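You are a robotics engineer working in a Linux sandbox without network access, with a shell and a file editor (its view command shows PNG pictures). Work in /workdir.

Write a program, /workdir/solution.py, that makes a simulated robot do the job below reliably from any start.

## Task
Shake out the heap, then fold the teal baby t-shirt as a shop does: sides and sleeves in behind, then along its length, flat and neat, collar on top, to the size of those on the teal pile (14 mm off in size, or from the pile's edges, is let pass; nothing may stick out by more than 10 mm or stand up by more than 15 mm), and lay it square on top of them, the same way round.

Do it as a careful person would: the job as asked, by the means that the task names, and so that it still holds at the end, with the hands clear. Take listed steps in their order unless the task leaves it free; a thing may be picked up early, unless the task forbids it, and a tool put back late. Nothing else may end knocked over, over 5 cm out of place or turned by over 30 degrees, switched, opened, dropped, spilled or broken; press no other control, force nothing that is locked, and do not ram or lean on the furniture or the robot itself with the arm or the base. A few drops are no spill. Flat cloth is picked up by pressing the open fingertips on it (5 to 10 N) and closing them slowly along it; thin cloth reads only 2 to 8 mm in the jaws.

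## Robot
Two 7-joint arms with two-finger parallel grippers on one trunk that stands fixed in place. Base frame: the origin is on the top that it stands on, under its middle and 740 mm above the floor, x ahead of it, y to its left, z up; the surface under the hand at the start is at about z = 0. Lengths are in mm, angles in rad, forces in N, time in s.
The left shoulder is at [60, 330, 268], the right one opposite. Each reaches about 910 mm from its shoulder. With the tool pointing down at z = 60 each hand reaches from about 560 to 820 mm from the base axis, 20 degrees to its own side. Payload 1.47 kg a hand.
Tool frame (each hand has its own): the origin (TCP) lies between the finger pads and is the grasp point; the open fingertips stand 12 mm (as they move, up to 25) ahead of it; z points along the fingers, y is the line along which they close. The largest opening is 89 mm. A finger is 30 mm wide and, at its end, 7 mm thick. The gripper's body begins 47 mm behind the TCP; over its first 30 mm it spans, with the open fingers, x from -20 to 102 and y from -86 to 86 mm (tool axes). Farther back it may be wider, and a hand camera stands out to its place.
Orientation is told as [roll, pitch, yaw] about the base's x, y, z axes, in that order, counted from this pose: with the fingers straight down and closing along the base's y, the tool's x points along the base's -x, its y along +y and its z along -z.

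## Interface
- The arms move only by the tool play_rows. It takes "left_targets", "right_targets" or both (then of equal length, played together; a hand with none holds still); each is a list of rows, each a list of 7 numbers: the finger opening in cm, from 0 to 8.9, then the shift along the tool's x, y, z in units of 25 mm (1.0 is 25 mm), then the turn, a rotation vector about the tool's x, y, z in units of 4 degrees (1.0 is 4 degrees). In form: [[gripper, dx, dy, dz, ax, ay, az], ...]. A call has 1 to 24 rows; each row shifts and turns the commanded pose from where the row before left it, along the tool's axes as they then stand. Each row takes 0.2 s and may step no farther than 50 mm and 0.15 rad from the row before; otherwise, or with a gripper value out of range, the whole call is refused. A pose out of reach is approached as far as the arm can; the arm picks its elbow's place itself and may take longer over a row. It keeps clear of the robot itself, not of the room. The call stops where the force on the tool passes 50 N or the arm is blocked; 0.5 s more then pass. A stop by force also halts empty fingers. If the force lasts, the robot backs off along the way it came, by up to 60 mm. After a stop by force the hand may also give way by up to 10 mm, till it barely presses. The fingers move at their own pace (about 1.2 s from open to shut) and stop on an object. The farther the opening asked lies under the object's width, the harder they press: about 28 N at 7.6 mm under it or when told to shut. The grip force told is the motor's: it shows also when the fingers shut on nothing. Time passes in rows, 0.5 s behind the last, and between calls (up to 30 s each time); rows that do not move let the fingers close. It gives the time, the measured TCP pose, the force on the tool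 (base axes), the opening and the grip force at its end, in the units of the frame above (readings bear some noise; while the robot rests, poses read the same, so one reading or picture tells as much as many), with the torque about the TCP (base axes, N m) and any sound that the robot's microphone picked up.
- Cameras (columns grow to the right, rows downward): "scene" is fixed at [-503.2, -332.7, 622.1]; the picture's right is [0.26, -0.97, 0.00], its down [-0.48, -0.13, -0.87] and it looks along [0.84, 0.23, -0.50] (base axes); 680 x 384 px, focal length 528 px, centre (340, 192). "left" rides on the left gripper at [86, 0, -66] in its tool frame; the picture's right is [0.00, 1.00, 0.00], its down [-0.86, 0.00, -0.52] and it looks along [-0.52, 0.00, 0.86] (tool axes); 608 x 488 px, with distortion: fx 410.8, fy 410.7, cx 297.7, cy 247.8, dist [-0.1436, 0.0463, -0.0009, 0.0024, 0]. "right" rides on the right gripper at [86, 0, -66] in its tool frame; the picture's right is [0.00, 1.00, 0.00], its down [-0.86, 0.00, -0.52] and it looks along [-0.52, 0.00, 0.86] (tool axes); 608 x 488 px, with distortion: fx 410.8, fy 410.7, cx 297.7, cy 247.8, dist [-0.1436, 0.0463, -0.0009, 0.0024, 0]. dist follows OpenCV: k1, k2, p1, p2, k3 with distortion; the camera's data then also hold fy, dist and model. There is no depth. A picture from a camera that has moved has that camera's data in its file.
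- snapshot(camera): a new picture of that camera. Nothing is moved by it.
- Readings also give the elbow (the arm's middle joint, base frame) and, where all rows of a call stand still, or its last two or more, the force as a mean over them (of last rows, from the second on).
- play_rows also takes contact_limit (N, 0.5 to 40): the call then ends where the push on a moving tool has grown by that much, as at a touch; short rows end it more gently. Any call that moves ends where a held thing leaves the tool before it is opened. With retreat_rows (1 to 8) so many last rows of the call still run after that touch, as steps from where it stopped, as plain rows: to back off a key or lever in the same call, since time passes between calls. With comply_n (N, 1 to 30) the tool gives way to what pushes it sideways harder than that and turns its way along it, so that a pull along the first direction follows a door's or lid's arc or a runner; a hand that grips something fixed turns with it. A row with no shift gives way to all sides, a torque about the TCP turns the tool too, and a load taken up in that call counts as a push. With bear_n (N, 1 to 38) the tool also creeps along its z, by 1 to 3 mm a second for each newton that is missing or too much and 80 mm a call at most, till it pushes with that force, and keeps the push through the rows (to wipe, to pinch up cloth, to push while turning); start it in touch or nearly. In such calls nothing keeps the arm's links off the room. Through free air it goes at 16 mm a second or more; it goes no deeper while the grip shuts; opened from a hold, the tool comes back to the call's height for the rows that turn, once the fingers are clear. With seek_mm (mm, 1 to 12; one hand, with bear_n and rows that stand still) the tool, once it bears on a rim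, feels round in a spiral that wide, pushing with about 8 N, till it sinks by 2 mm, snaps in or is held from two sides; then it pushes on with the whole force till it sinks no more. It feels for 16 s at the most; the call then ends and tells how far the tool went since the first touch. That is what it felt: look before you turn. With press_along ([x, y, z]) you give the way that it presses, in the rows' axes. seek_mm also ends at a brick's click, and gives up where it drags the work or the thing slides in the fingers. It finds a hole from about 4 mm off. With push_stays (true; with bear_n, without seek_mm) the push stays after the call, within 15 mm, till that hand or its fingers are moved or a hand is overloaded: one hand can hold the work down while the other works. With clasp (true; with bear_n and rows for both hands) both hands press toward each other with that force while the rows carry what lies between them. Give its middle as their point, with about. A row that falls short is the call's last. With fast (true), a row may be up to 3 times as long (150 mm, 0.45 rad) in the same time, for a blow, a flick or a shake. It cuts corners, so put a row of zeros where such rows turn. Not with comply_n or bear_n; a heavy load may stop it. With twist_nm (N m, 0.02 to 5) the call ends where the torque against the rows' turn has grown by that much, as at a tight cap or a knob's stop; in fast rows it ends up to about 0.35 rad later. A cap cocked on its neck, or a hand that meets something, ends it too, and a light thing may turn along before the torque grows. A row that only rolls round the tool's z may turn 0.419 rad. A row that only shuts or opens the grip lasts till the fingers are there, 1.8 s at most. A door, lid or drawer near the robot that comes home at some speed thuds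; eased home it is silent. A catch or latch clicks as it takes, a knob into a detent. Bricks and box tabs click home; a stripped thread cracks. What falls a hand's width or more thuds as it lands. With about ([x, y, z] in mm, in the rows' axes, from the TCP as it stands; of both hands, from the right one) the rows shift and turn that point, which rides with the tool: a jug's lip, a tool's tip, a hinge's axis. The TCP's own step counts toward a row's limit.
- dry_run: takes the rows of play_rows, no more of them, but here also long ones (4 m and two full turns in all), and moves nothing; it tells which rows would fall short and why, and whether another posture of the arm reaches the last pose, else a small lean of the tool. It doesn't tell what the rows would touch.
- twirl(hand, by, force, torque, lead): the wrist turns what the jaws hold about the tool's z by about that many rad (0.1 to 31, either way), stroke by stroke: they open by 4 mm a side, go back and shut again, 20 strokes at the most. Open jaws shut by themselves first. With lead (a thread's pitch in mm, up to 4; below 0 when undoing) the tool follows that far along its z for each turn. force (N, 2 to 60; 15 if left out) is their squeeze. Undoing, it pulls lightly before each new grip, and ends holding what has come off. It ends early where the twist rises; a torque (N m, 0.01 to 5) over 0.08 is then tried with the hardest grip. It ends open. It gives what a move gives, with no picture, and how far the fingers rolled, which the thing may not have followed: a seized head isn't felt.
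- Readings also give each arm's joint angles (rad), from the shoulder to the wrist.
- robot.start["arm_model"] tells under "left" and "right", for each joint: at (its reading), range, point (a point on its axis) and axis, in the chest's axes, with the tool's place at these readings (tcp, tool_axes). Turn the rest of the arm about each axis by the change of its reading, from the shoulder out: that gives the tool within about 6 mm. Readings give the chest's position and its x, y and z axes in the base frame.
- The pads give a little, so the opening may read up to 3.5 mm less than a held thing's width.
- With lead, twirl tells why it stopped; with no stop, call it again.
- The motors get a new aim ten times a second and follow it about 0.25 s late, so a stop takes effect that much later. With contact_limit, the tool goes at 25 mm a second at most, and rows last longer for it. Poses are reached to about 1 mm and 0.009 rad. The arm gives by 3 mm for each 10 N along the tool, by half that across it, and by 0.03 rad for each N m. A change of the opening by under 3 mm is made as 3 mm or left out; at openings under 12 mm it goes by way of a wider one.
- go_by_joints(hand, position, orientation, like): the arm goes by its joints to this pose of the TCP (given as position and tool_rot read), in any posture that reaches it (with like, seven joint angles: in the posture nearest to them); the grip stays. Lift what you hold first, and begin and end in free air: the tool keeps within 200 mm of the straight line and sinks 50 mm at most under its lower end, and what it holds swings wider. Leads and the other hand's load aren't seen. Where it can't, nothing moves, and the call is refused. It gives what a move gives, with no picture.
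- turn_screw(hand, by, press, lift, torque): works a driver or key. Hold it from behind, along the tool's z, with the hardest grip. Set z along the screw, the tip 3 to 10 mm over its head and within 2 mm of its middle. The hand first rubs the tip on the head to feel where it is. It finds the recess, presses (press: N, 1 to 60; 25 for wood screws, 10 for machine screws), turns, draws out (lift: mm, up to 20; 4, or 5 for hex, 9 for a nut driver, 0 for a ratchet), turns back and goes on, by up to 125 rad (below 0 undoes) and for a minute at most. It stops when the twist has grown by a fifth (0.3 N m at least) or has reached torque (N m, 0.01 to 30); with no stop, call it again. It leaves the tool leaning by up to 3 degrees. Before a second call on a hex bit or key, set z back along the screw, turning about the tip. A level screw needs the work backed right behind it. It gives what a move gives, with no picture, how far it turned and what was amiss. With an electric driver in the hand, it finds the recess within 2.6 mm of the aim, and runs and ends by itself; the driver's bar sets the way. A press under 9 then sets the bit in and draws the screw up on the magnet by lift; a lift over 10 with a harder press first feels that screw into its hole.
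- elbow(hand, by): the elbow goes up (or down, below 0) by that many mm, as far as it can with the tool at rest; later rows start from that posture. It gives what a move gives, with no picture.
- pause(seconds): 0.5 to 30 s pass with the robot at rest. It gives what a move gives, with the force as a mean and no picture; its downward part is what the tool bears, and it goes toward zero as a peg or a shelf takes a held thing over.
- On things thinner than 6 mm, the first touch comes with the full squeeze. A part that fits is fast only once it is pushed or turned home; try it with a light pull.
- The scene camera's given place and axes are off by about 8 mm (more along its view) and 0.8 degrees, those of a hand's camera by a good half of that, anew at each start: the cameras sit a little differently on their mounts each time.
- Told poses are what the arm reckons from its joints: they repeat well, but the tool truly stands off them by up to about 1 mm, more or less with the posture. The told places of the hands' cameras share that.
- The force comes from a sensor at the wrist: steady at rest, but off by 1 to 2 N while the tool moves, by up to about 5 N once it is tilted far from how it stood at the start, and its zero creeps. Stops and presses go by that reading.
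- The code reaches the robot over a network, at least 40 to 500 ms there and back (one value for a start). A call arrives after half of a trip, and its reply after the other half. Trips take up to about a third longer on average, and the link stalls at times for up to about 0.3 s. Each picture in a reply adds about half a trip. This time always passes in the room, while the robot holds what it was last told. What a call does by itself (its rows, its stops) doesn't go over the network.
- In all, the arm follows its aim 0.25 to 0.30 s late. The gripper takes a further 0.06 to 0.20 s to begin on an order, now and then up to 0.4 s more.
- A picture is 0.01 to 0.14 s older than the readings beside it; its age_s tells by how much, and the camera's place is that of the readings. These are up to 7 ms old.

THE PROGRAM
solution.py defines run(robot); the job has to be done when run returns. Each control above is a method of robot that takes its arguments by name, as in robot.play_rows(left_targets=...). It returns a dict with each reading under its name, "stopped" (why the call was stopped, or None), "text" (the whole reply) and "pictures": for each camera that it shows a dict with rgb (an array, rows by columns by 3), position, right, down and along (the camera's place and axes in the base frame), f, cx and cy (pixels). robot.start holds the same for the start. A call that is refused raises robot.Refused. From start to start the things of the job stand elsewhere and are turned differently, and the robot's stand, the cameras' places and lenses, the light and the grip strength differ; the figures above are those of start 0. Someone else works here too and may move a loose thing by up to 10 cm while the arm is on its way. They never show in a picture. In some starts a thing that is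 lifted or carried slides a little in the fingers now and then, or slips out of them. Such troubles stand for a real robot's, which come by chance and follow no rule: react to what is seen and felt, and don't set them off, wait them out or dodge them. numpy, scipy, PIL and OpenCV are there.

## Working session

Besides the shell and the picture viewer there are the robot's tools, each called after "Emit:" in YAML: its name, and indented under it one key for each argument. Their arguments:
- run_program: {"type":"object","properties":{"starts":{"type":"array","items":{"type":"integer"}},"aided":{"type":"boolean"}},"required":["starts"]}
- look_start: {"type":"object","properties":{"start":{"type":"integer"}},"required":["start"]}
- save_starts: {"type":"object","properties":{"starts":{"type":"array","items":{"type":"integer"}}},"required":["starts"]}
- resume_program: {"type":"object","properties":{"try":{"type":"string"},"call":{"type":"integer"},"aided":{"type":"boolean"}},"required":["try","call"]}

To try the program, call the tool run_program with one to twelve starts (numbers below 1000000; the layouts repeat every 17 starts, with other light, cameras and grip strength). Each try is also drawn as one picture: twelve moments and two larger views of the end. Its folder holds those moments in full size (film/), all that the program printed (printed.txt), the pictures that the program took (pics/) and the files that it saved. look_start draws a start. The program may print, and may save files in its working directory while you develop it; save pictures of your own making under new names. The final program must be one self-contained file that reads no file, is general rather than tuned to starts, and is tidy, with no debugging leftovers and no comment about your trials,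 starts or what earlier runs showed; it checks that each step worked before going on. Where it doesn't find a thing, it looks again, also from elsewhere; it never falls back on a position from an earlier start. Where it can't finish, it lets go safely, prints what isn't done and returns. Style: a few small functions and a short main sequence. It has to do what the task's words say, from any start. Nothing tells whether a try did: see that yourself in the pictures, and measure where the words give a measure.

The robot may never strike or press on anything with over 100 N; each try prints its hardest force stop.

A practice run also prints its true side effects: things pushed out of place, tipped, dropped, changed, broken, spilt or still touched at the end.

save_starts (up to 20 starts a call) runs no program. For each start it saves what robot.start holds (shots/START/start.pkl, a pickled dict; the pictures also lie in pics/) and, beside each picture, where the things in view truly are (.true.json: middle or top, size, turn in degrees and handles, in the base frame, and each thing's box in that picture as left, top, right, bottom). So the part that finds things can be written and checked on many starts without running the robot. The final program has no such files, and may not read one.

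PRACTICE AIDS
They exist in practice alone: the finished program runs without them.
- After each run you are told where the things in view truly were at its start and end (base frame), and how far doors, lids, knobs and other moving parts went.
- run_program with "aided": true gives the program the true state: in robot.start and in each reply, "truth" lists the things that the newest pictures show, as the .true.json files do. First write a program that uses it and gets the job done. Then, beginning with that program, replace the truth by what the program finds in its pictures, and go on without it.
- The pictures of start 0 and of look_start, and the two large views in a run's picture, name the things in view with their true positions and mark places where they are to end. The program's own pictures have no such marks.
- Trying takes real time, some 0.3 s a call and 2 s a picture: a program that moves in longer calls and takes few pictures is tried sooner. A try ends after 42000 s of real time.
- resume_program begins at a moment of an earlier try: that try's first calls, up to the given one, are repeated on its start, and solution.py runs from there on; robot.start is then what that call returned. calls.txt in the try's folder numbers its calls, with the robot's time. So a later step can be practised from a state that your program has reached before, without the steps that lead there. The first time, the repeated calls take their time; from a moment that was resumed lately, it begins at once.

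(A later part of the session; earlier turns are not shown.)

```bash
cd /workdir; cat dev/p1_motion.py dev/p2_vision.py
```

```text
from contextlib import suppress
from itertools import permutations, product

import cv2
import numpy as np
from scipy.ndimage import distance_transform_edt, gaussian_filter1d, map_coordinates, maximum_filter1d
from scipy.optimize import least_squares
from scipy.spatial.transform import Rotation

# Lengths are in mm and angles in degrees. A hand's pose is [x, y, z, yaw, lean x, lean y, opening]: the point
# between its fingertips, the heading that its camera looks toward, and the way that its wrist leans.
HANDS = ("left", "right")
SIDE = {"left": 1, "right": -1}
BASE = {"left": np.array([60.0, 330.0]), "right": np.array([60.0, -330.0])}
CAMERA = np.array([86.0, 0.0, -66.0])
OPEN = 89.0
PARKS = {hand: np.array([260, 460 * SIDE[hand], 328, 180, 0, 0, OPEN]) for hand in HANDS}
# Spheres (x, y, z, radius) that cover a hand, in its tool frame; the last two move out with the fingers.
HAND_SHAPE = np.array([[0, 0, 0, 20], [0, 0, -75, 55], [88, 0, -68, 28], [-15, 0, -125, 48], [0, 0, -180, 45],
                       [0, 20, -62, 24], [0, -20, -62, 24]])
# The robot's mast and arm bases as upright cylinders (x, y, radius, height).
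POSTS = np.array([[0, 0, 25, 600], [0, 0, 50, 70], [48, 0, 32, 105], [60, 330, 60, 330], [60, -330, 60, 330]])

# The flat shirt's outline as (distance from the hem, distance from the middle line).
HALF_PATTERN = np.array([[0, 126], [188, 129], [182, 168], [245, 205], [298, 114], [320, 65], [336, 45]])
PATTERN = np.vstack([HALF_PATTERN, [[324, 0]], HALF_PATTERN[::-1] * [1, -1]]).astype(float)
HEM, LENGTH, PRINT_TO_COLLAR = 252.0, 336.0, 139.0
# The dark lines on one half of the collar as (distance from the neck, distance from the middle line).
COLLAR_SEAMS = ([[39, 37], [22, 50], [2, 56], [34, 112]], [[15, 0], [11, 36], [-1, 40]])
SETTLING = 16.0  # by how much the folded shirt widens as it is moved and flattened
ROUNDS = 7


class Setback(Exception):
    """A step did not work as planned."""


# ---------------------------------------------------------------- geometry

def norm(v):
    return np.linalg.norm(v, axis=-1)


def unit(v):
    return np.asarray(v, float) / max(norm(v), 1e-9)


def heading(v):
    return np.degrees(np.arctan2(v[1], v[0]))


def direction(angle):
    return np.array([np.cos(np.radians(angle)), np.sin(np.radians(angle))])


def across(v):
    return np.array([-v[1], v[0]])


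def wrap(angle, period=360):
    return (angle + period / 2) % period - period / 2


def pose(at, z, yaw, opening=0.0, lean=(0, 0)):
    return np.array([at[0], at[1], z, yaw, *lean, opening], float)


def moved(p, by=(0, 0), dz=0.0, opening=None):
    return np.r_[p[:3] + [*by, dz], p[3:6], p[6] if opening is None else opening]


def turning(*angles):
    return cv2.Rodrigues(np.radians(angles))[0]


def attitude(p):
    return turning(-p[5], p[4], 0) @ turning(0, 0, p[3])


def tool_axes(p):
    return attitude(p) * [-1, 1, -1]


def on_tool(p, points=(0, 0, 0)):
    """Where points of the tool frame are at a pose. The fingertips stand farther ahead as they close."""
    tips = np.sqrt(52.3 ** 2 - (p[6] / 2 - 10) ** 2) - 26.9
    return p[:3] + np.subtract(points, [0, 0, tips]) @ tool_axes(p).T


def spheres(p):
    return on_tool(p, HAND_SHAPE[:, :3] * [1, 1 + p[6] / 40, 1])


def easy_yaw(hand, at):
    """The yaw at which the wrist is in the middle of its range."""
    return 180 + heading(np.asarray(at)[:2] - BASE[hand])


def wrist_yaw(hand, at, yaw):
    return easy_yaw(hand, at) + wrap(yaw - easy_yaw(hand, at))


def view_pose(at, height, yaw, tilt=20.0):
    """The pose that puts the hand's camera at this height over a point."""
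    p = pose(at, height, yaw, OPEN, tilt * direction(yaw))
    p[:3] += p[:3] - on_tool(p, CAMERA)
    return p


def arc(hand, start, goal, count):
    """Poses on the way from one to another that bends round the arm's base."""
    ends = np.array([start[:2], goal[:2]]) - BASE[hand]
    way = np.linspace(start, goal, count + 1)
    way[:, :2] = BASE[hand] + (np.linspace(*norm(ends), count + 1) * direction(np.linspace(*heading(ends.T), count + 1))).T
    return way[1:]


def arm_joints(hand, p):
    """Where the shoulder, the elbow and the wrist are at a pose."""
    shoulder = np.array([*BASE[hand], 268])
    way = on_tool(p, [0, 0, -247]) - shoulder
    outward = unit(way * [1, 1, 0])
    way -= 76 * outward
    rise = np.arctan2(way[2], way @ outward) + np.arccos(np.clip((298 ** 2 + way @ way - 351 ** 2) / (596 * norm(way)), -1, 1))
    return shoulder, shoulder + 298 * (np.cos(rise) * outward + [0, 0, np.sin(rise)]), shoulder + way


def reach_margin(hand, p):
    """By how many mm, or degrees of the wrist, a pose lies inside the arm's range."""
    shoulder, elbow, wrist = arm_joints(hand, p)
    span = norm(wrist - shoulder)
    mast = min(norm(np.linspace(BASE[hand], p[:2], 25)).min() - 75, norm(elbow[:2]) - 85)
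    other = (norm(spheres(p)[:, :2] - BASE[hand] * [1, -1]) - HAND_SHAPE[:, 3]).min() - 150
    return min(span - 135, 640 - span, mast, other, 2 * (171 - abs(p[3] - easy_yaw(hand, p))))


def within_reach(hand, p):
    """The pose, leaned with its fingertips level if it lies too near the arm's base."""
    if reach_margin(hand, p) > 8:
        return p
    leaned = [p + [0, 0, 0.17 * abs(tilt), 0, *(tilt * direction(p[3])), 0] for tilt in (0, 4, -4, 8, -8)]
    return max(leaned, key=lambda q: min(reach_margin(hand, q), 8))


def post_margin(p, posts=POSTS):
    centres = spheres(p)[:, None]
    beside = norm(centres[..., :2] - posts[:, :2]) - posts[:, 2]
    above = np.maximum(centres[..., 2] - posts[:, 3], 0)
    return (np.hypot(np.maximum(beside, 0), above) - HAND_SHAPE[:, 3:]).min()


def arm_margin(p, hand, other):
    """The gap between a hand and the upper arm and forearm of the other hand."""
    shoulder, elbow, wrist = arm_joints(hand, other)
    links = np.vstack([np.linspace(shoulder, elbow, 8), np.linspace(elbow, wrist, 10)])
    return (norm(spheres(p)[:, None] - links) - HAND_SHAPE[:, 3:] - np.repeat([130, 85], [8, 10])).min()


def pair_margin(left, right):
    """The gap between the two hands, between each and the other arm, or between the two arms seen from above."""
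    hands = norm(spheres(left)[:, None] - spheres(right)) - HAND_SHAPE[:, 3] - HAND_SHAPE[:, 3:]
    arms = [np.linspace(BASE[hand], p[:2], 25) for hand, p in zip(HANDS, (left, right))]
    return min(hands.min(), norm(arms[0][:, None] - arms[1]).min() - 90, arm_margin(left, "right", right), arm_margin(right, "left", left))


# ---------------------------------------------------------------- motion

class Arms:
    """Moves both hands through waypoints and keeps track of their commanded poses."""

    def __init__(self, robot):
        self.robot, self.reading, self.at = robot, robot.start, {}
        for hand in HANDS:
            where, opening = self.reading[hand + "_position"], self.opening(hand)
            self.at[hand] = pose(where, 0, easy_yaw(hand, where), opening * (opening > 15))
            self.sync(hand)

    def opening(self, hand):
        return self.reading[hand + "_gripper_width"]

    def sync(self, hand):
        """Take the measured pose as the commanded one."""
        at, turn = self.at[hand], Rotation.from_euler("xyz", self.reading[hand + "_tool_rot"]).as_matrix()
        at[4:6] = unit(turn[:2, 2]) * np.degrees(np.arcsin(norm(turn[:2, 2])))
        at[3] += heading(attitude(at).T @ turn[:, 0])
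        at[:3] += self.reading[hand + "_position"] - on_tool(at)

    def rows(self, hand, poses):
        rows = []
        for p in poses:
            axes = tool_axes(self.at[hand])
            shift = (on_tool(p) - on_tool(self.at[hand])) @ axes / 25
            turn = Rotation.from_matrix(axes.T @ tool_axes(p)).as_rotvec(degrees=True) / 4
            rows.append([float(v) for v in (np.clip(p[6] / 10, 0, 8.9), *shift, *turn)])
            self.at[hand] = p.copy()
        return rows

    def move(self, paths, step=45.0, **options):
        """Play the hands' waypoints together, in rows of at most `step` mm."""
        paths = {h: [self.at[h], *np.atleast_2d(np.array(p, float))] for h, p in paths.items()}
        count = max(len(p) for p in paths.values())
        paths = {h: np.array(p + [p[-1]] * (count - len(p))) for h, p in paths.items()}
        turn = 20.0 if step > 49 else 7.0
        times = []
        for i in range(count - 1):
            shift = max(norm(on_tool(p[i + 1]) - on_tool(p[i])) for p in paths.values())
            angle = max(norm(p[i + 1, 3:6] - p[i, 3:6]) for p in paths.values())
            n = max(1, int(np.ceil(max(shift / step, angle / turn))))
            times += list(i + np.arange(1, n + 1) / n)
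        if step > 49:
            options["fast"] = True
        for first in range(0, len(times), 24):
            rows = {h + "_targets": self.rows(h, np.array([np.interp(times[first:first + 24], range(count), c)
                                                           for c in p.T]).T) for h, p in paths.items()}
            try:
                self.reading = self.robot.play_rows(**rows, **options)
            except self.robot.Refused as refusal:
                self.reading = {**self.reading, "stopped": str(refusal)}
            if not self.arrived(paths, "contact_limit" in options):
                break

    def arrived(self, hands, may_touch):
        stopped = self.reading["stopped"]
        for hand in hands:
            miss = norm(self.reading[hand + "_position"] - on_tool(self.at[hand]))
            if stopped or miss > 4 + 0.4 * norm(self.reading[hand + "_ft_force"]):
                self.sync(hand)
                if not stopped and miss > 15:
                    stopped = f"the {hand} hand fell short by {miss:.0f} mm"
        if stopped and not (may_touch and "as was asked" in stopped):
            raise Setback(stopped)
        return not stopped

    def swing(self, hand, goal):
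        """Go by the joints, so that the elbow ends above the line from the arm's base to its hand."""
        goal, easy = moved(goal, opening=self.at[hand][6]), easy_yaw(hand, goal)
        like = np.radians([SIDE[hand] * (180 - easy), 0, 0, 115, 0, 80, SIDE[hand] * (goal[3] - easy)])
        try:
            self.reading = self.robot.go_by_joints(hand=hand, position=on_tool(goal).tolist(), like=like.tolist(),
                                                   orientation=Rotation.from_matrix(attitude(goal)).as_euler("xyz").tolist())
        except self.robot.Refused:
            return self.move({hand: arc(hand, self.at[hand], goal, 12)})
        self.at[hand] = goal
        self.arrived([hand], False)


# ---------------------------------------------------------------- seeing

def project(picture, points):
    """Pixel places of points in the base frame."""
    rays = (points - np.float32(picture["position"])) @ np.float32(camera_axes(picture))
    x, y = rays[..., 0] / rays[..., 2], rays[..., 1] / rays[..., 2]
    k1, k2, p1, p2, _ = np.float32(picture["dist"])
    r2 = x * x + y * y
    scale = np.where((rays[..., 2] > 1) & (r2 < 1.5), 1 + k1 * r2 + k2 * r2 * r2, 1e3)
    u = picture["cx"] + picture["f"] * (x * scale + 2 * p1 * x * y + p2 * (r2 + 2 * x * x))
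    v = picture["cy"] + picture["fy"] * (y * scale + 2 * p2 * x * y + p1 * (r2 + 2 * y * y))
    return u.astype(np.float32), v.astype(np.float32)


def camera_axes(picture):
    return np.array([picture[name] for name in ("right", "down", "along")]).T


def remounted(picture, error):
    """The picture with its camera shifted and turned by `error`, given in the camera's axes."""
    axes = camera_axes(picture)
    right, down, along = (axes @ Rotation.from_rotvec(error[3:], degrees=True).as_matrix()).T
    return dict(picture, position=picture["position"] + axes @ error[:3], right=right, down=down, along=along)


class TopView:
    """A picture redrawn on the level z, one pixel to the mm: pixel = (x, y) - origin."""

    def __init__(self, picture, centre, z=2.0, half=(330, 330)):
        self.picture, self.origin, self.level = picture, np.round(centre[:2]) - half, z
        axes = [np.float32(first + np.arange(2 * h)) for first, h in zip(self.origin, half)]
        u, v = project(picture, np.concatenate(np.meshgrid(*axes, np.float32(z)), axis=2))
        rgb = np.ascontiguousarray(picture["rgb"])
        self.rgb = cv2.remap(rgb, u, v, cv2.INTER_LINEAR)
        fingers = cv2.blur(rgb.max(2), (5, 5)) < 55
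        fingers[:rgb.shape[0] * 2 // 3] = False
        clear = ~grow(opened(fingers, 5), 6)
        self.seen = grow(cv2.remap(clear.astype(np.uint8), u, v, cv2.INTER_NEAREST), -2)
        smooth = cv2.GaussianBlur(self.rgb.astype(np.float32), (0, 0), 1.2)
        self.light = smooth.mean(2)
        red, green, blue = np.moveaxis(smooth / (3 * self.light[..., None] + 15), 2, 0)
        self.yellowness = (red + green) / 2 - blue
        wood = self.seen & (self.yellowness > 0.07)
        self.greenness = green - red - (np.median((green - red)[wood]) if wood.any() else -0.07)
        self.tint = self.yellowness - (np.median(self.yellowness[wood]) if wood.any() else 0.12)
        self.teal = self.seen & (self.greenness > 0.095)

    def grain(self, scale=6):
        """Local contrast, free of shading."""
        level = np.log(self.light + 10)
        return level - cv2.GaussianBlur(level, (0, 0), scale)

    def bare_table(self):
        rough = cv2.blur(np.abs(self.grain()), (13, 13)) > 0.05
        return opened(self.seen & (self.greenness < 0.04) & (self.yellowness > 0.04) & ~rough, 8)

    def raised(self, mask, z):
        """Where the lines of sight onto a mask pass through the level z."""
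        *foot, height = self.picture["position"] - [*self.origin, 0]
        shrink = cv2.getRotationMatrix2D(tuple(foot), 0, 1 - z / height)
        return cv2.warpAffine(mask.astype(np.uint8), shrink, mask.shape[::-1]) > 0


def grow(mask, by):
    """Widen a mask by some mm, or shrink it if `by` is negative."""
    disc = cv2.getStructuringElement(cv2.MORPH_ELLIPSE, (2 * abs(by) + 1,) * 2)
    return (cv2.dilate if by > 0 else cv2.erode)(mask.astype(np.uint8), disc) > 0


def opened(mask, by):
    return grow(grow(mask, -by), by)


def outlines(mask, least=6000):
    found = cv2.findContours(mask.astype(np.uint8), cv2.RETR_EXTERNAL, cv2.CHAIN_APPROX_NONE)[0]
    return sorted((c[:, 0] for c in found if cv2.contourArea(c) > least), key=cv2.contourArea, reverse=True)


def filled(polygon, shape):
    return cv2.fillPoly(np.zeros(shape, np.uint8), [np.round(polygon).astype(np.int32)], 1) > 0


def depth_map(mask):
    """How far each pixel lies outside a mask (negative: inside)."""
    return distance_transform_edt(~mask) - distance_transform_edt(mask)


def sample(image, places):
    x, y = np.moveaxis(np.round(places).astype(int), -1, 0)
    return image[np.clip(y, 0, image.shape[0] - 1), np.clip(x, 0, image.shape[1] - 1)]


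def mount_error(pictures, centre):
    """Find how a hand's camera sits on its mount, so that the table agrees in all its pictures."""
    error = np.zeros(6)
    for _ in range(2):
        views = [TopView(remounted(p, error), centre, 0) for p in pictures]
        layers = [(v.grain(), grow(v.bare_table(), -26)) for v in views]
        pairs = [(a, b, matches(*layers[a], *layers[b])) for a in range(len(views)) for b in range(a)]
        pairs = [(views[a].picture, views[b].picture, m + np.tile(views[0].origin, 2)) for a, b, m in pairs if len(m)]

        def misfit(change):
            gaps = [landing(a, m[:, :2], change) - landing(b, m[:, 2:], change) for a, b, m in pairs]
            return np.concatenate([g.ravel() for g in gaps] + [(error + change) / np.repeat([4, 0.5], 3)])

        error = error + least_squares(misfit, np.zeros(6), loss="cauchy").x
    return error


def matches(first, first_ok, second, second_ok, size=24, reach=22):
    """Places (x1, y1, x2, y2) at which the same patch of wood shows in two top views."""
    found, edge = [], size + reach
    for y, x in np.argwhere((first_ok & second_ok)[edge:-edge:20, edge:-edge:20]) * 20 + edge:
        score = cv2.matchTemplate(second[y - edge:y + edge, x - edge:x + edge],
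                                  first[y - size:y + size, x - size:x + size], cv2.TM_CCOEFF_NORMED)
        _, best, _, (dx, dy) = cv2.minMaxLoc(score)
        if best > 0.45:
            found.append([x, y, x + dx - reach, y + dy - reach])
    return np.array(found, float)


def landing(picture, places, change):
    """Where the rays through these places on the table land once the camera is remounted."""
    moved = remounted(picture, change)
    rays = (np.c_[places, np.zeros(len(places))] - picture["position"]) @ camera_axes(picture) @ camera_axes(moved).T
    return (moved["position"] - rays * moved["position"][2] / rays[:, 2:])[:, :2]


class Cloth:
    """The silhouette of one piece of teal cloth in a top view."""

    def __init__(self, view, contour):
        hull = filled(cv2.convexHull(contour)[:, 0], view.seen.shape)
        printed = opened(hull & view.seen & ~view.teal & (np.abs(view.tint) > 0.055), 2)
        contour = outlines(grow(grow(filled(contour, hull.shape) | printed, 2), -2), 0)[0]
        self.view, self.mask = view, filled(contour, hull.shape)
        self.whole = not (grow(self.mask, 3) & ~view.seen).any()
        self.area = self.mask.sum()
        self.points = np.argwhere(self.mask)[::7, ::-1] + view.origin
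        self.centre = self.points.mean(0)
        self.yellow = np.argwhere(self.mask & (view.tint > 0.045))[:, ::-1] + view.origin
        self.face_up = len(self.yellow) > 150
        loop = contour[::1 if cv2.contourArea(contour, True) > 0 else -1] + view.origin
        run = np.cumsum(norm(loop - np.roll(loop, 1, 0)))
        self.outline = np.array([np.interp(np.arange(0, run[-1], 2.0), run, c) for c in loop.T]).T
        self.stitched = self.stitching() > 0.03

    def corners(self, arm=15):
        """Convex corners as (place on the outline, inward direction, turn), the sharpest first."""
        before = self.outline - np.roll(self.outline, arm, 0)
        after = np.roll(self.outline, -arm, 0) - self.outline
        turn = wrap(heading(after.T) - heading(before.T))
        peak = (turn == maximum_filter1d(turn, 2 * arm - 5, mode="wrap")) & (turn > 35)
        order = sorted(np.flatnonzero(peak), key=lambda i: -turn[i])
        return [(i, unit(unit(after[i]) - unit(before[i])), turn[i]) for i in order]

    def stitching(self):
        """For each place on the outline, how clearly a stitched line runs a finger's width inside it."""
        smooth = gaussian_filter1d(self.outline, 5, axis=0, mode="wrap")
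        ahead = np.roll(smooth, -5, 0) - np.roll(smooth, 5, 0)
        inward = (across(ahead.T) / norm(ahead)).T
        places = smooth[:, None] + inward[:, None] * np.arange(4, 29)[:, None] - self.view.origin
        shade = gaussian_filter1d(map_coordinates(self.view.grain(), places.T[::-1], order=1), 6, mode="wrap")
        return (np.minimum(shade[:-10], shade[10:]) - shade[5:-5]).max(0)

    def stitched_edge(self, shortest, longest):
        """The axes at the middle of a straight, stitched edge of some length, if there is one."""
        for (a, *_), (b, *_) in permutations(self.corners(), 2):
            stitched, edge = np.roll(self.stitched, -a)[:(b - a) % len(self.outline)], self.outline[b] - self.outline[a]
            if shortest < norm(edge) <= 2 * len(stitched) < min(longest, 1.1 * norm(edge)) and stitched.mean() > 0.65:
                return Frame(self.outline[a] + edge / 2, across(edge))

    def farthest_tips(self, apart=0):
        """The two points that lie farthest from each other, among those that are at least `apart` in x."""
        gaps = self.outline[:, None] - self.outline
        return self.outline[list(divmod((norm(gaps) * (np.abs(gaps[..., 0]) >= apart)).argmax(), len(gaps)))]

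    def nearest(self, places):
        """The points of the outline that lie nearest to some places."""
        return self.outline[norm(self.outline - np.array(places)[:, None]).argmin(1)]


class Relief:
    """The height of the surface round a point: the level at which two pictures, taken apart in y, agree."""

    def __init__(self, pictures, centre, floor):
        self.pictures, self.origin = pictures, np.round(centre) - 130
        levels, scores = floor + np.arange(-9, 63, 1.5), []
        for z in levels:
            views = [TopView(p, centre, z, (130, 130)) for p in pictures]
            first, second = (np.gradient(view.grain(3), axis=0) * grow(view.seen, -8) for view in views)
            both, *own = (cv2.GaussianBlur(a, (0, 0), 4) for a in (first * second, first ** 2, second ** 2))
            scores.append(both / np.sqrt(own[0] * own[1] + 1e-12))
        self.height, self.sure = levels[np.argmax(scores, 0)], opened(np.max(scores, 0) > 0.6, 5)

    def within(self, frame, size):
        """The measured points (x, y, z) inside a rectangle."""
        points = np.c_[np.argwhere(self.sure)[:, ::-1] + self.origin, self.height[self.sure]]
        points = points[(np.abs(frame.local(points[:, :2])) < np.divide(size, 2)).all(1)]
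        if len(points) < 500:
            raise Setback("the pile's height cannot be seen")
        return points


class Frame:
    """A shirt's own axes: `along` runs from the hem to the collar."""

    def __init__(self, origin, along):
        self.origin, self.along, self.side = np.array(origin, float), unit(along), across(unit(along))

    def place(self, local):
        return self.origin + np.array(local, float) @ [self.along, self.side]

    def local(self, place):
        return (place - self.origin) @ np.transpose([self.along, self.side])


def fit_pattern(cloth, guess, length=LENGTH, folded=0):
    """Fit the shirt's outline up to some length, without its sleeves and a folded side, to a silhouette.
    Gives the axes at the middle of the hem, and how far the outline is off."""
    depth = depth_map(cloth.mask)
    rim = np.concatenate([np.linspace(a, b, int(norm(b - a) / 6), False)
                          for a, b in zip(PATTERN, np.roll(PATTERN, -1, 0))])
    rim = rim[(rim[:, 0] <= length) & (np.abs(rim[:, 1]) < 131) & (folded * rim[:, 1] < 55)]

    def gaps(fit):
        places = Frame(fit[:2], direction(fit[2])).place(rim) - cloth.view.origin
        return map_coordinates(depth, places.T[::-1], order=1, mode="nearest")

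    fit = least_squares(gaps, [*guess.origin, heading(guess.along)], loss="soft_l1", f_scale=3).x
    return Frame(fit[:2], direction(fit[2])), np.percentile(np.abs(gaps(fit)), 92)


def fit_body(cloth):
    """Fit the part below the armpits, with the hem toward the robot."""
    return fit_pattern(cloth, Frame([np.percentile(cloth.points[:, 0], 2), cloth.centre[1]], [1, 0]), 170)


def box(cloth, along):
    """The axes at the middle of the rectangle that a folded shirt fills, and its length and width."""
    angle = cv2.minAreaRect(cloth.outline.astype(np.float32))[2]
    frame = Frame(cloth.centre, direction(heading(along) + wrap(angle - heading(along), 90)))
    stations = np.linspace(-45, 45, 7)
    slope = np.polyfit(stations, [np.mean(edges(cloth, frame, at)) for at in stations], 1)[0]
    frame = Frame(cloth.centre, frame.along + slope * frame.side)
    local = frame.local(cloth.outline)
    low, high = np.median([edges(cloth, frame, at) for at in stations], axis=0)
    first, last = np.percentile(local[:, 0], [3, 99])
    return Frame(frame.place([(first + last) / 2, (low + high) / 2]), frame.along), np.array([last - first, high - low])


def edges(cloth, frame, at):
    """Where the cloth ends on either side, at this distance along the frame."""
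    local = frame.local(cloth.outline)
    sides = local[np.abs(local[:, 0] - at) < 5, 1]
    if not len(sides):
        raise Setback("the shirt is not where it should be")
    return sides.min(), sides.max()


def print_direction(cloth):
    """From the bee's body to its wings, which is the way to the collar."""
    view = cloth.view
    wings = grow(cloth.mask, -8) & ~view.teal & (view.tint < -0.07) & (view.light > np.median(view.light[cloth.mask]))
    wings = np.argwhere(opened(wings, 3))[:, ::-1] + view.origin
    if not cloth.face_up or len(wings) < 50:
        raise Setback("the print is not to be seen")
    return unit(wings.mean(0) - cloth.yellow.mean(0))


def patch(view, frame, along, side, layer=None):
    """The grain, or another layer, of a top view between two distances along a frame and to both its sides."""
    matrix = np.c_[frame.along, frame.side, frame.place([along[0], -side]) - view.origin]
    return cv2.warpAffine(view.grain() if layer is None else layer, matrix, (round(along[1] - along[0]), 2 * side),
                          flags=cv2.WARP_INVERSE_MAP | cv2.INTER_LINEAR)


def recognise(face, view, guess, reach=110):
    """The axes at the middle of the patch `face` where it shows in a top view, and how well it matches."""
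    best, found, grain, (side, along) = 0, guess, view.grain(), np.array(face.shape) // 2 + reach
    for turn in np.arange(-30, 31):
        frame = Frame(guess.origin, direction(heading(guess.along) + turn))
        scores = cv2.matchTemplate(patch(view, frame, (-along, along), side, grain), face, cv2.TM_CCOEFF_NORMED)
        _, score, _, at = cv2.minMaxLoc(scores)
        if score > best:
            best, found = score, Frame(frame.place(np.subtract(at, reach)), frame.along)
    return found, best


def far_end(cloth, frame, side, width):
    """How far the cloth reaches along a frame, in a band beside its middle line."""
    local = frame.local(cloth.outline)
    return np.median(np.sort(local[np.abs(local[:, 1] - side) < width / 2, 0])[-int(0.45 * width):])


def flopped_collar(cloth, body):
    """The axes at the neck, if the shoulders have flopped onto the shirt so that the collar's seams show on it."""
    seams = [np.multiply(line, [1, side]) + [10, 100] for line in COLLAR_SEAMS for side in (1, -1)]
    face = -cv2.GaussianBlur(cv2.polylines(np.zeros((200, 80), np.float32), seams, False, 1.0, 2), (0, 0), 2)
    length = far_end(cloth, body, 0, 100)
    found, likeness = recognise(face, cloth.view, Frame(body.place([2 * length - 300, 0]), body.along), 50)
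    return Frame(found.place([-30, 0]), found.along) if length < 275 and likeness > 0.28 else None


def lies_flat(cloth, body):
    """Whether the shirt shows its whole outline and no ridges."""
    ridges = cv2.GaussianBlur(patch(cloth.view, body, (30, 300), 90, cloth.view.grain(10)), (0, 0), 2)
    return (fit_pattern(cloth, body)[1] < 12 and far_end(cloth, body, 0, 100) > LENGTH - 6
            and np.percentile(np.abs(ridges), 99) < 0.06)
```

```bash
cd /workdir; cat dev/p3_cell.py dev/p4_unfold.py
```

```text
# ---------------------------------------------------------------- the robot at its table

def far(start, goal):
    return norm((goal - start)[[0, 1, 3, 4, 5]]) > 95


def raised(poses, heights):
    return {hand: moved(poses[hand], dz=max(0, z - poses[hand][2])) for hand, z in zip(HANDS, heights)}


class Cell(Arms):
    """The arms with their cameras and what they know of the table."""

    MAP_CENTRE, MAP_HALF = np.array([260.0, -100.0]), (380, 720)

    def __init__(self, robot):
        super().__init__(robot)
        self.mount = {hand: np.zeros(6) for hand in HANDS}
        self.map_origin = self.MAP_CENTRE - self.MAP_HALF
        self.table = self.room = self.spot = self.shirt_at = self.pile_at = self.pile_top = None

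    def picture(self, hand):
        return remounted(self.robot.snapshot(camera=hand)["pictures"][hand], self.mount[hand])

    def travel(self, goals):
        """Go to these poses by the safest route through free air; a hand without one keeps out of the way."""
        goals = {**PARKS, **goals}
        routes = [] if any(far(self.at[hand], goals[hand]) for hand in HANDS) else [[goals]]
        for heights, (first, _) in product(((245, 245), (245, 415), (415, 245)), permutations(HANDS)):
            up, aside, over = (raised(poses, heights) for poses in (self.at, PARKS, goals))
            routes += [[up, {**up, first: over[first]}, over, goals],
                       [up, {**up, first: aside[first]}, {**over, first: aside[first]}, over, goals]]
        for stage in min(routes, key=self.risk):
            for hand in HANDS:
                if far(self.at[hand], stage[hand]):
                    self.swing(hand, stage[hand])
            if max(np.abs(stage[hand] - self.at[hand])[:7 if stage is goals else 6].max() for hand in HANDS) > 0.5:
                self.move(stage, step=80)

    def risk(self, route):
        risk = 0
        for start, goal in zip([self.at] + route, route):
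            length = max(norm(goal[hand][:6] - start[hand][:6]) for hand in HANDS)
            if length > 1:
                plan = {hand: arc(hand, start[hand], goal[hand], 12) for hand in HANDS if norm(goal[hand] - start[hand]) > 1}
                margins = self.margins(plan, start, 20)
                risk += np.sum(np.minimum(np.subtract(margins, 15), 0) ** 2) + length + 100
        return risk

    def margins(self, plan, resting, berth=0):
        """The room that the hands have along their tracks: to things, to the ends of their reach, to each other."""
        room = [min(reach_margin(hand, p), self.clearance(p)) for hand in plan for p in plan[hand]]
        count = len(room) // len(plan)
        pairs = zip(*(plan.get(hand, [resting[hand]] * count) for hand in HANDS))
        return room + [pair_margin(*pair) - berth for pair in pairs]

    def pieces(self, picture, near, z, but):
        """The pieces of cloth on the table that a picture shows, but for those at some place; the nearest to a point first."""
        view = TopView(picture, near, z, (330, 400))
        teal = grow(grow(view.teal, 2), -2).astype(np.uint8)
        if but is not None:
            cv2.circle(teal, np.round(but - view.origin).astype(int).tolist(), 125, 0, -1)
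        pieces = [Cloth(view, c) for c in outlines(teal)]
        return sorted((c for c in pieces if sample(self.table, c.centre - self.map_origin)),
                      key=lambda c: norm(c.centre - near))

    def look(self, at, height, tilt=20.0):
        """A picture from above a point."""
        hand = "left" if at[1] > -100 else "right"
        poses = [view_pose(np.clip(at, [190, -750], [400, 450]), height, 180 + turn * SIDE[hand], tilt) for turn in (0, -30, -60, -90)]
        self.travel({hand: max(poses, key=lambda p: min(reach_margin(hand, p), self.clearance(p), 15))})
        self.robot.pause(seconds=0.5)
        return self.picture(hand)

    def find(self, near, z, height, but=None):
        """The piece of cloth nearest to a point; it is looked for from several places."""
        for attempt in range(5):
            picture = self.look(near + 70 * (attempt > 1) * direction(120 * attempt), min(height + 60 * attempt, 560))
            for cloth in self.pieces(picture, near, z, but)[:1]:
                near = cloth.centre
                if cloth.whole or attempt == 4:
                    return cloth
        raise Setback("the cloth is not to be seen")

    def find_shirt(self, z=2.0, height=520):
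        cloth = self.find(self.shirt_at, z, height, self.pile_at)
        self.shirt_at = cloth.centre
        return cloth

    def relief(self, at, floor):
        """Two pictures from side by side, and the height of everything round a point."""
        return Relief([self.look(at + [25, aside], floor + 315, 24) for aside in (45, -45)], at, floor)

    def posts(self):
        return np.vstack([POSTS, [*self.pile_at, 115, 50]])

    def clearance(self, p):
        """The gap between a hand and what stands on the table, which is taken to lean away upward."""
        if self.room is None:
            return post_margin(p)
        fingers = Frame(p[:2], direction(p[3])).place(list(product((-15, 15), (-p[6] / 2 - 7, p[6] / 2 + 7))))
        centres = np.vstack([spheres(p), np.c_[fingers, [p[2]] * 4]])
        room = sample(self.room, centres[:, :2] - self.map_origin) - np.r_[HAND_SHAPE[:, 3], [3] * 4]
        return min(post_margin(p, self.posts()), (room + 0.33 * centres[:, 2] + 3 * np.maximum(centres[:, 2] - 320, 0)).min())

    def assign(self, *choices, need=-8):
        """Give each track of the best choice the hand, and the way round, that leave the most room."""
        plans = []
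        for rank, tracks in enumerate(choices):
            for hands, turns in product(permutations(HANDS, len(tracks)), product((0, 180), repeat=len(tracks))):
                plan = {hand: np.array(track) for hand, track in zip(hands, tracks)}
                for (hand, track), turn in zip(plan.items(), turns):
                    middle = track.mean(0)
                    track[:, 3] += wrist_yaw(hand, middle, middle[3] + turn) - middle[3]
                    track[:] = [within_reach(hand, p) for p in track]
                margins = self.margins(plan, PARKS)
                stretch = sum(norm(track[0, :2] - BASE[hand]) for hand, track in plan.items())
                plans.append((min(margins), np.minimum(margins, 40).mean() - 0.005 * sum(turns) - 0.01 * stretch - 2 * rank, plan))
        least, _, plan = max(plans, key=lambda p: 3 * min(p[0], 10) + p[1])
        log("  assign least %.0f" % least, {h: t[0, :4].round().tolist() for h, t in plan.items()})
        return plan if least > need else None

    def pinch(self, plan, least=1.1):
        """Set the open fingertips on the cloth at each track's first pose, and close them on the way to its second.
        A hand whose jaws read less than `least` tries again, lower."""
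        self.travel({hand: moved(track[0], dz=105) for hand, track in plan.items()})
        closing = ((0, 6), (0, 6), (0, 0), (0, 0), (0.2, 0), (0.4, 0), (0.6, 0), (1, 0))
        unsure = plan
        for lower in (0, 1.2, 2.4):
            self.move({hand: [moved(track[0] + share * (track[1] - track[0]), dz=dz - lower) for share, dz in closing]
                       for hand, track in unsure.items()}, step=12)
            unsure = {hand: track for hand, track in plan.items() if self.opening(hand) < least}
            if not unsure:
                break
        self.check_hold(plan)

    def check_hold(self, hands):
        if any(self.opening(hand) < 1.1 for hand in hands):
            raise Setback("there is no cloth in the jaws")

    def carry(self, plan, first=2, last=None, step=45.0):
        self.move({hand: track[first:last] for hand, track in plan.items()}, step)
        self.check_hold(plan)

    def press(self, hand, p, force):
        """Bring the fingertips down from a pose above the cloth until they press on it."""
        self.travel({hand: moved(p, dz=50)})
        self.move({hand: p}, step=12)
        self.move({hand: moved(p, dz=-44)}, step=4, contact_limit=force)

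    def release(self, hands, way):
        """Open, and in rising brush the held edge out along `way`, as far as there is room."""
        paths = {}
        for hand in hands:
            at = moved(self.at[hand], opening=24)
            brush = way * np.clip(1 + self.clearance(moved(at, way, 10)) / norm(way), 0, 1)
            paths[hand] = [moved(at, share * brush, dz) for share, dz in ((0, 0), (0, 0), (0.6, 2), (1, 25), (1, 110))]
        self.move(paths)

    def let_go(self):
        """Open the jaws, and rise clear of the table."""
        for hand in HANDS:
            at = moved(self.at[hand], opening=max(self.at[hand][6], 30))
            with suppress(Setback):
                self.move({hand: [at, at, at, moved(at, dz=max(0, 130 - at[2]))]})


def overview(cell):
    """Look the table over and calibrate the cameras. Gives, for each picture, maps of what shows as bare table,
    as teal and as anything else, and of where nothing stands as high as a basket."""
    stations = [([280, 100], [280, -520], 520, 180), ([280, 210], [280, -330], 420, 95),
                ([430, 120], [430, -300], 480, 265), ([280, 330], [280, -150], 520, 180)]
    pictures, maps = {hand: [] for hand in HANDS}, []
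    for *places, height, yaw in stations:
        cell.travel({hand: view_pose(at, height, yaw) for hand, at in zip(HANDS, places)})
        for hand in HANDS:
            pictures[hand].append(cell.robot.snapshot(camera=hand)["pictures"][hand])
    for hand, y in zip(HANDS, (150, -350)):
        cell.mount[hand] = mount_error(pictures[hand], np.array([260, y]))
        for picture in pictures[hand]:
            view = TopView(remounted(picture, cell.mount[hand]), cell.MAP_CENTRE, 2, cell.MAP_HALF)
            bare = view.bare_table()
            maps.append([bare, view.teal, view.seen & ~view.teal, view.raised(bare | view.teal, 70)])
    return [np.sum(layers, axis=0, dtype=np.uint8) for layers in zip(*maps)]


def survey(cell):
    """Find the shirt, the pile and room to work."""
    bare, teal, plain, low = overview(cell)
    cell.table = filled(cv2.convexHull(np.concatenate(outlines(bare > 0, 20000)))[:, 0], bare.shape)
    pieces = [c for c in outlines(opened((teal > 0) & (bare == 0), 6)) if cell.table[filled(c, bare.shape)].mean() > 0.7][:2]
    if len(pieces) < (2 if cell.pile_at is None else 1):
        raise Setback("the shirt and the pile are not both to be seen")
    hulls = [cv2.convexHull(c)[:, 0] for c in pieces]
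    boxes = [cv2.minAreaRect(hull) for hull in hulls]
    places = [cell.map_origin + box[0] for box in boxes]
    log("pieces", [(p.round().tolist(), cv2.contourArea(h), round(cv2.contourArea(h) / np.prod(cv2.minAreaRect(h)[1]), 2), round(cv2.contourArea(c) / np.prod(cv2.minAreaRect(h)[1]), 2)) for p, h, c in zip(places, hulls, pieces)])
    if cell.pile_at is None:
        cell.pile_at = places[np.argmax([cv2.contourArea(hull) ** 1.2 / np.prod(box[1]) for hull, box in zip(hulls, boxes)])]
    cell.shirt_at, *others = sorted(places, key=lambda at: -norm(at - cell.pile_at))
    cell.pile_at = others[0] if others else cell.pile_at
    cloth = grow(np.any([filled(hull, bare.shape) for hull in hulls], axis=0), 12)
    cell.room = -depth_map(grow(grow((2 * bare >= plain.clip(1)) & (low > 0) | cloth, 14), -14))
    cell.spot = work_spot(cell)


def work_spot(cell):
    """The middle of the best place to spread the shirt, with its length along x."""
    spots = np.array(list(product(range(200, 330, 2), range(-120, 140, 4))), float)
    shape = PATTERN - [LENGTH / 2, 0]
    rim = np.vstack([shape, -shape, [[-LENGTH / 2, 0], [LENGTH / 2, 0]]])
    places = spots[:, None] + rim
    posts = (norm(places[:, :, None] - cell.posts()[:, :2]) - cell.posts()[:, 2]).min(2)
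    room = np.minimum(sample(cell.room, places - cell.map_origin), posts).min(1)
    best = np.argmax(np.minimum(room, 25) - 1.5 * np.abs(spots[:, 1]))
    if room[best] < -40:
        raise Setback("there is no room between the two arms to spread the shirt")
    return spots[best]


# ---------------------------------------------------------------- shaking out

def grip(at, yaw, opening, slide, z=0.5):
    """The open and the shut pose of a pinch that slides a little as it closes."""
    return [pose(at, z, yaw, opening), pose(at + slide, z, yaw)]


def nip(at, way, opening, lean=0.0, z=0.5):
    """The open and the shut pose of a grip on an edge: one finger stands on `at`, the other comes along `way` to meet it.
    With a lean, the one stays on the table while the other stands on a thick stack."""
    return [pose(at - way * width / 2, z + (width / 2 + 4) * np.sin(np.radians(lean)), heading(way) + 90, width, -lean * way)
            for width in (opening, 0)]


def shake(cell, hands):
    flicks = [(55, 30), (-55, 30)] * 2 + [(0, 70), (0, -50)] * 2 + [(0, 0)] * 3
    cell.move({hand: [moved(cell.at[hand], (dx, 0), dz) for dx, dz in flicks] for hand in hands}, step=145)


def lift_and_lay(cell, plan, shaken=True):
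    """Each track holds the grip, three poses on the way up, and the way down onto the table."""
    cell.pinch(plan)
    cell.carry(plan, last=5)
    if shaken:
        shake(cell, plan)
    cell.carry(plan, first=5)
    track = next(iter(plan.values()))
    cell.release(plan, 22 * unit(track[-1, :2] - track[-2, :2]))
    cell.shirt_at = cell.spot


def one_hand_plan(cell, grasp):
    """Hang the shirt from one grip and draw it out to the left: a tip of it then lies at its right end."""
    at, z, yaw = grasp[1][:2], grasp[1][2], grasp[1][3]
    start, end = cell.spot - [0, 165], cell.spot + [0, 185]
    lift = grasp + [pose(at, z + 75, yaw), pose(at + 45 * unit(cell.spot - at), 275 + 3 * z, yaw)]
    choices = [[lift + [pose(over, z, turned) for over, z in ((cell.spot, 415), (start, 375), (start, 340), (end, 10))]]
               for turned in yaw + wrap(270 - yaw) + np.array([0, 180, -180])]
    return cell.assign(choices[0]) or cell.assign(*choices[1:])


def one_tip_plan(cell, cloth, skip, near=None):
    """Take the most promising tip that is within reach, or the one nearest to a point."""
    def promise(corner):
        at = cloth.outline[corner[0]]
        stitched = np.take(cloth.stitched, corner[0] + np.arange(-20, 21), mode="wrap").mean()
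        return 100 * stitched + corner[2] / 2 + norm(at - cloth.centre) if near is None else -norm(at - near)

    tips = sorted(cloth.corners(), key=promise, reverse=True)
    for i, inward, _ in tips[skip % 3 * (near is None):] + tips:
        at = cloth.outline[i] + 16 * inward
        plan = one_hand_plan(cell, grip(at, heading(inward), 36, 8 * unit(cloth.centre - at)))
        if plan:
            return plan


def two_hand_plan(cell, places, slides, drop, span, start, end):
    """Tracks that lay out what hangs `drop` mm below two grips, along x between two distances from the work spot."""
    choices, middle = [], places.mean(0)
    turn = wrap(90 - heading(places[1] - places[0]), 180)
    for inset, skew in product((0, 10, 20), (0, 15, 35, -35)):
        first, last = (cell.spot + [x - np.sign(x) * inset / 2, 0] for x in (start, end))
        top = cell.spot + 0.9 * (last - cell.spot)
        way = [(top, drop + 60), (cell.spot, drop + 100), (first, drop + 60), (first, drop + 22), (last, 6.5)]
        choices.append([])
        for place, slide in zip(places, slides):
            aside = span / 2 * direction(heading(place - middle) + turn)
            yaw = heading(middle - place) - skew * np.sign(aside[1])
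            choices[-1].append(grip(place, yaw, 30, slide) + [pose(place + 0.7 * (top - middle), 0.67 * drop, yaw)]
                               + [pose(at + aside, z, yaw + turn) for at, z in way])
    return cell.assign(*choices)


def two_tips_plan(cell, cloth, apart):
    tips = cloth.farthest_tips(apart)
    places = np.array([at + 13 * unit(cloth.points[norm(cloth.points - at) < 40].mean(0) - at) for at in tips])
    slides, span = [8 * unit(cloth.centre - at) for at in places], norm(places[1] - places[0])
    return two_hand_plan(cell, places, slides, 213.5, span, -172, 68) if span > 200 else None


def hem_plan(cell, cloth, frame):
    """Lift the shirt by its hem and draw it toward the robot again."""
    places = cloth.nearest(frame.place([[-20, 146], [-20, -146]])) + 13 * np.outer([-1, 1], frame.side) + 3 * frame.along
    return two_hand_plan(cell, places, [15 * frame.along] * 2, 293.5, HEM - 26, 170, -150)


def collar_plan(cell, neck, body):
    """Turn back the shoulders, which have flopped onto the shirt; the fingers skim over the layers under them."""
    return cell.assign(*[[fold_track(neck.place([39, side]), body.place([end, side]), 40, 7, arch=1.0, z=5.2, lean=1.5)
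                          for side in (77, -77)] for end in range(313, 272, -8)])


def next_step(cell, cloth, done, attempt):
    """The name and the plan of the first step that suits what shows of the shirt and the steps done, and has room."""
    body, misfit = fit_body(cloth)
    shaped = misfit < 12
    hem = cloth.stitched_edge(HEM - 40, HEM + 25) if not shaped else None if cloth.face_up else body
    neck = hem is body and flopped_collar(cloth, body)
    cuff = cloth.stitched_edge(50, 95) if len(done) > 1 else None
    sleeve = body.place([250, -230 if cloth.face_up else 230]) if shaped else cuff and cuff.origin + 0.2 * (cuff.origin - cloth.centre)
    steps = (("collar", 2, neck, lambda: collar_plan(cell, neck, body)),
             ("hem", 2, hem, lambda: hem_plan(cell, cloth, hem)),
             ("two tips", 3, not shaped and done[-1] in ("one tip", "collar"), lambda: two_tips_plan(cell, cloth, 0)),
             ("across", 3, not shaped and done[-1] in ("two tips", "across"), lambda: two_tips_plan(cell, cloth, 150)),
             ("one tip", 2, True, lambda: one_tip_plan(cell, cloth, attempt, sleeve)))
    for name, most, suits, planner in steps:
        plan = suits and done.count(name) < most and planner()
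        if plan:
            return name, plan
    raise Setback("there is no room to lift the shirt")


def spread_face_down(cell):
    """Shake the shirt out until it lies flat with its print underneath and its hem toward the robot."""
    done = ["nothing"]
    for attempt in range(16):
        cloth = cell.find_shirt()
        body, misfit = fit_body(cloth)
        log("sleeves", np.abs(np.percentile(body.local(cloth.outline)[:, 1], [0, 100])).round(), round(misfit), round(fit_pattern(cloth, body)[1]), "hem", body.origin.round(), round(heading(body.along)), "UP" * cloth.face_up)
        if misfit < 12 and not cloth.face_up and lies_flat(cloth, body):
            return cloth, fit_pattern(cloth, body)[0]
        check_time(cell)
        name, plan = next_step(cell, cloth, done, attempt)
        log("WAY", name)
        done = [name] if name == "one tip" else done + [name]
        try:
            if name == "collar":
                fold_over(cell, plan, body.along, least=0)
            else:
                lift_and_lay(cell, plan, shaken=name != "hem")
        except Setback as trouble:
            print(f"Spreading goes on after a setback: {trouble}.")
            log("  SETBACK", trouble)
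            done.append("failed")
            cell.let_go()
    raise Setback("the shirt would not spread out flat")
```

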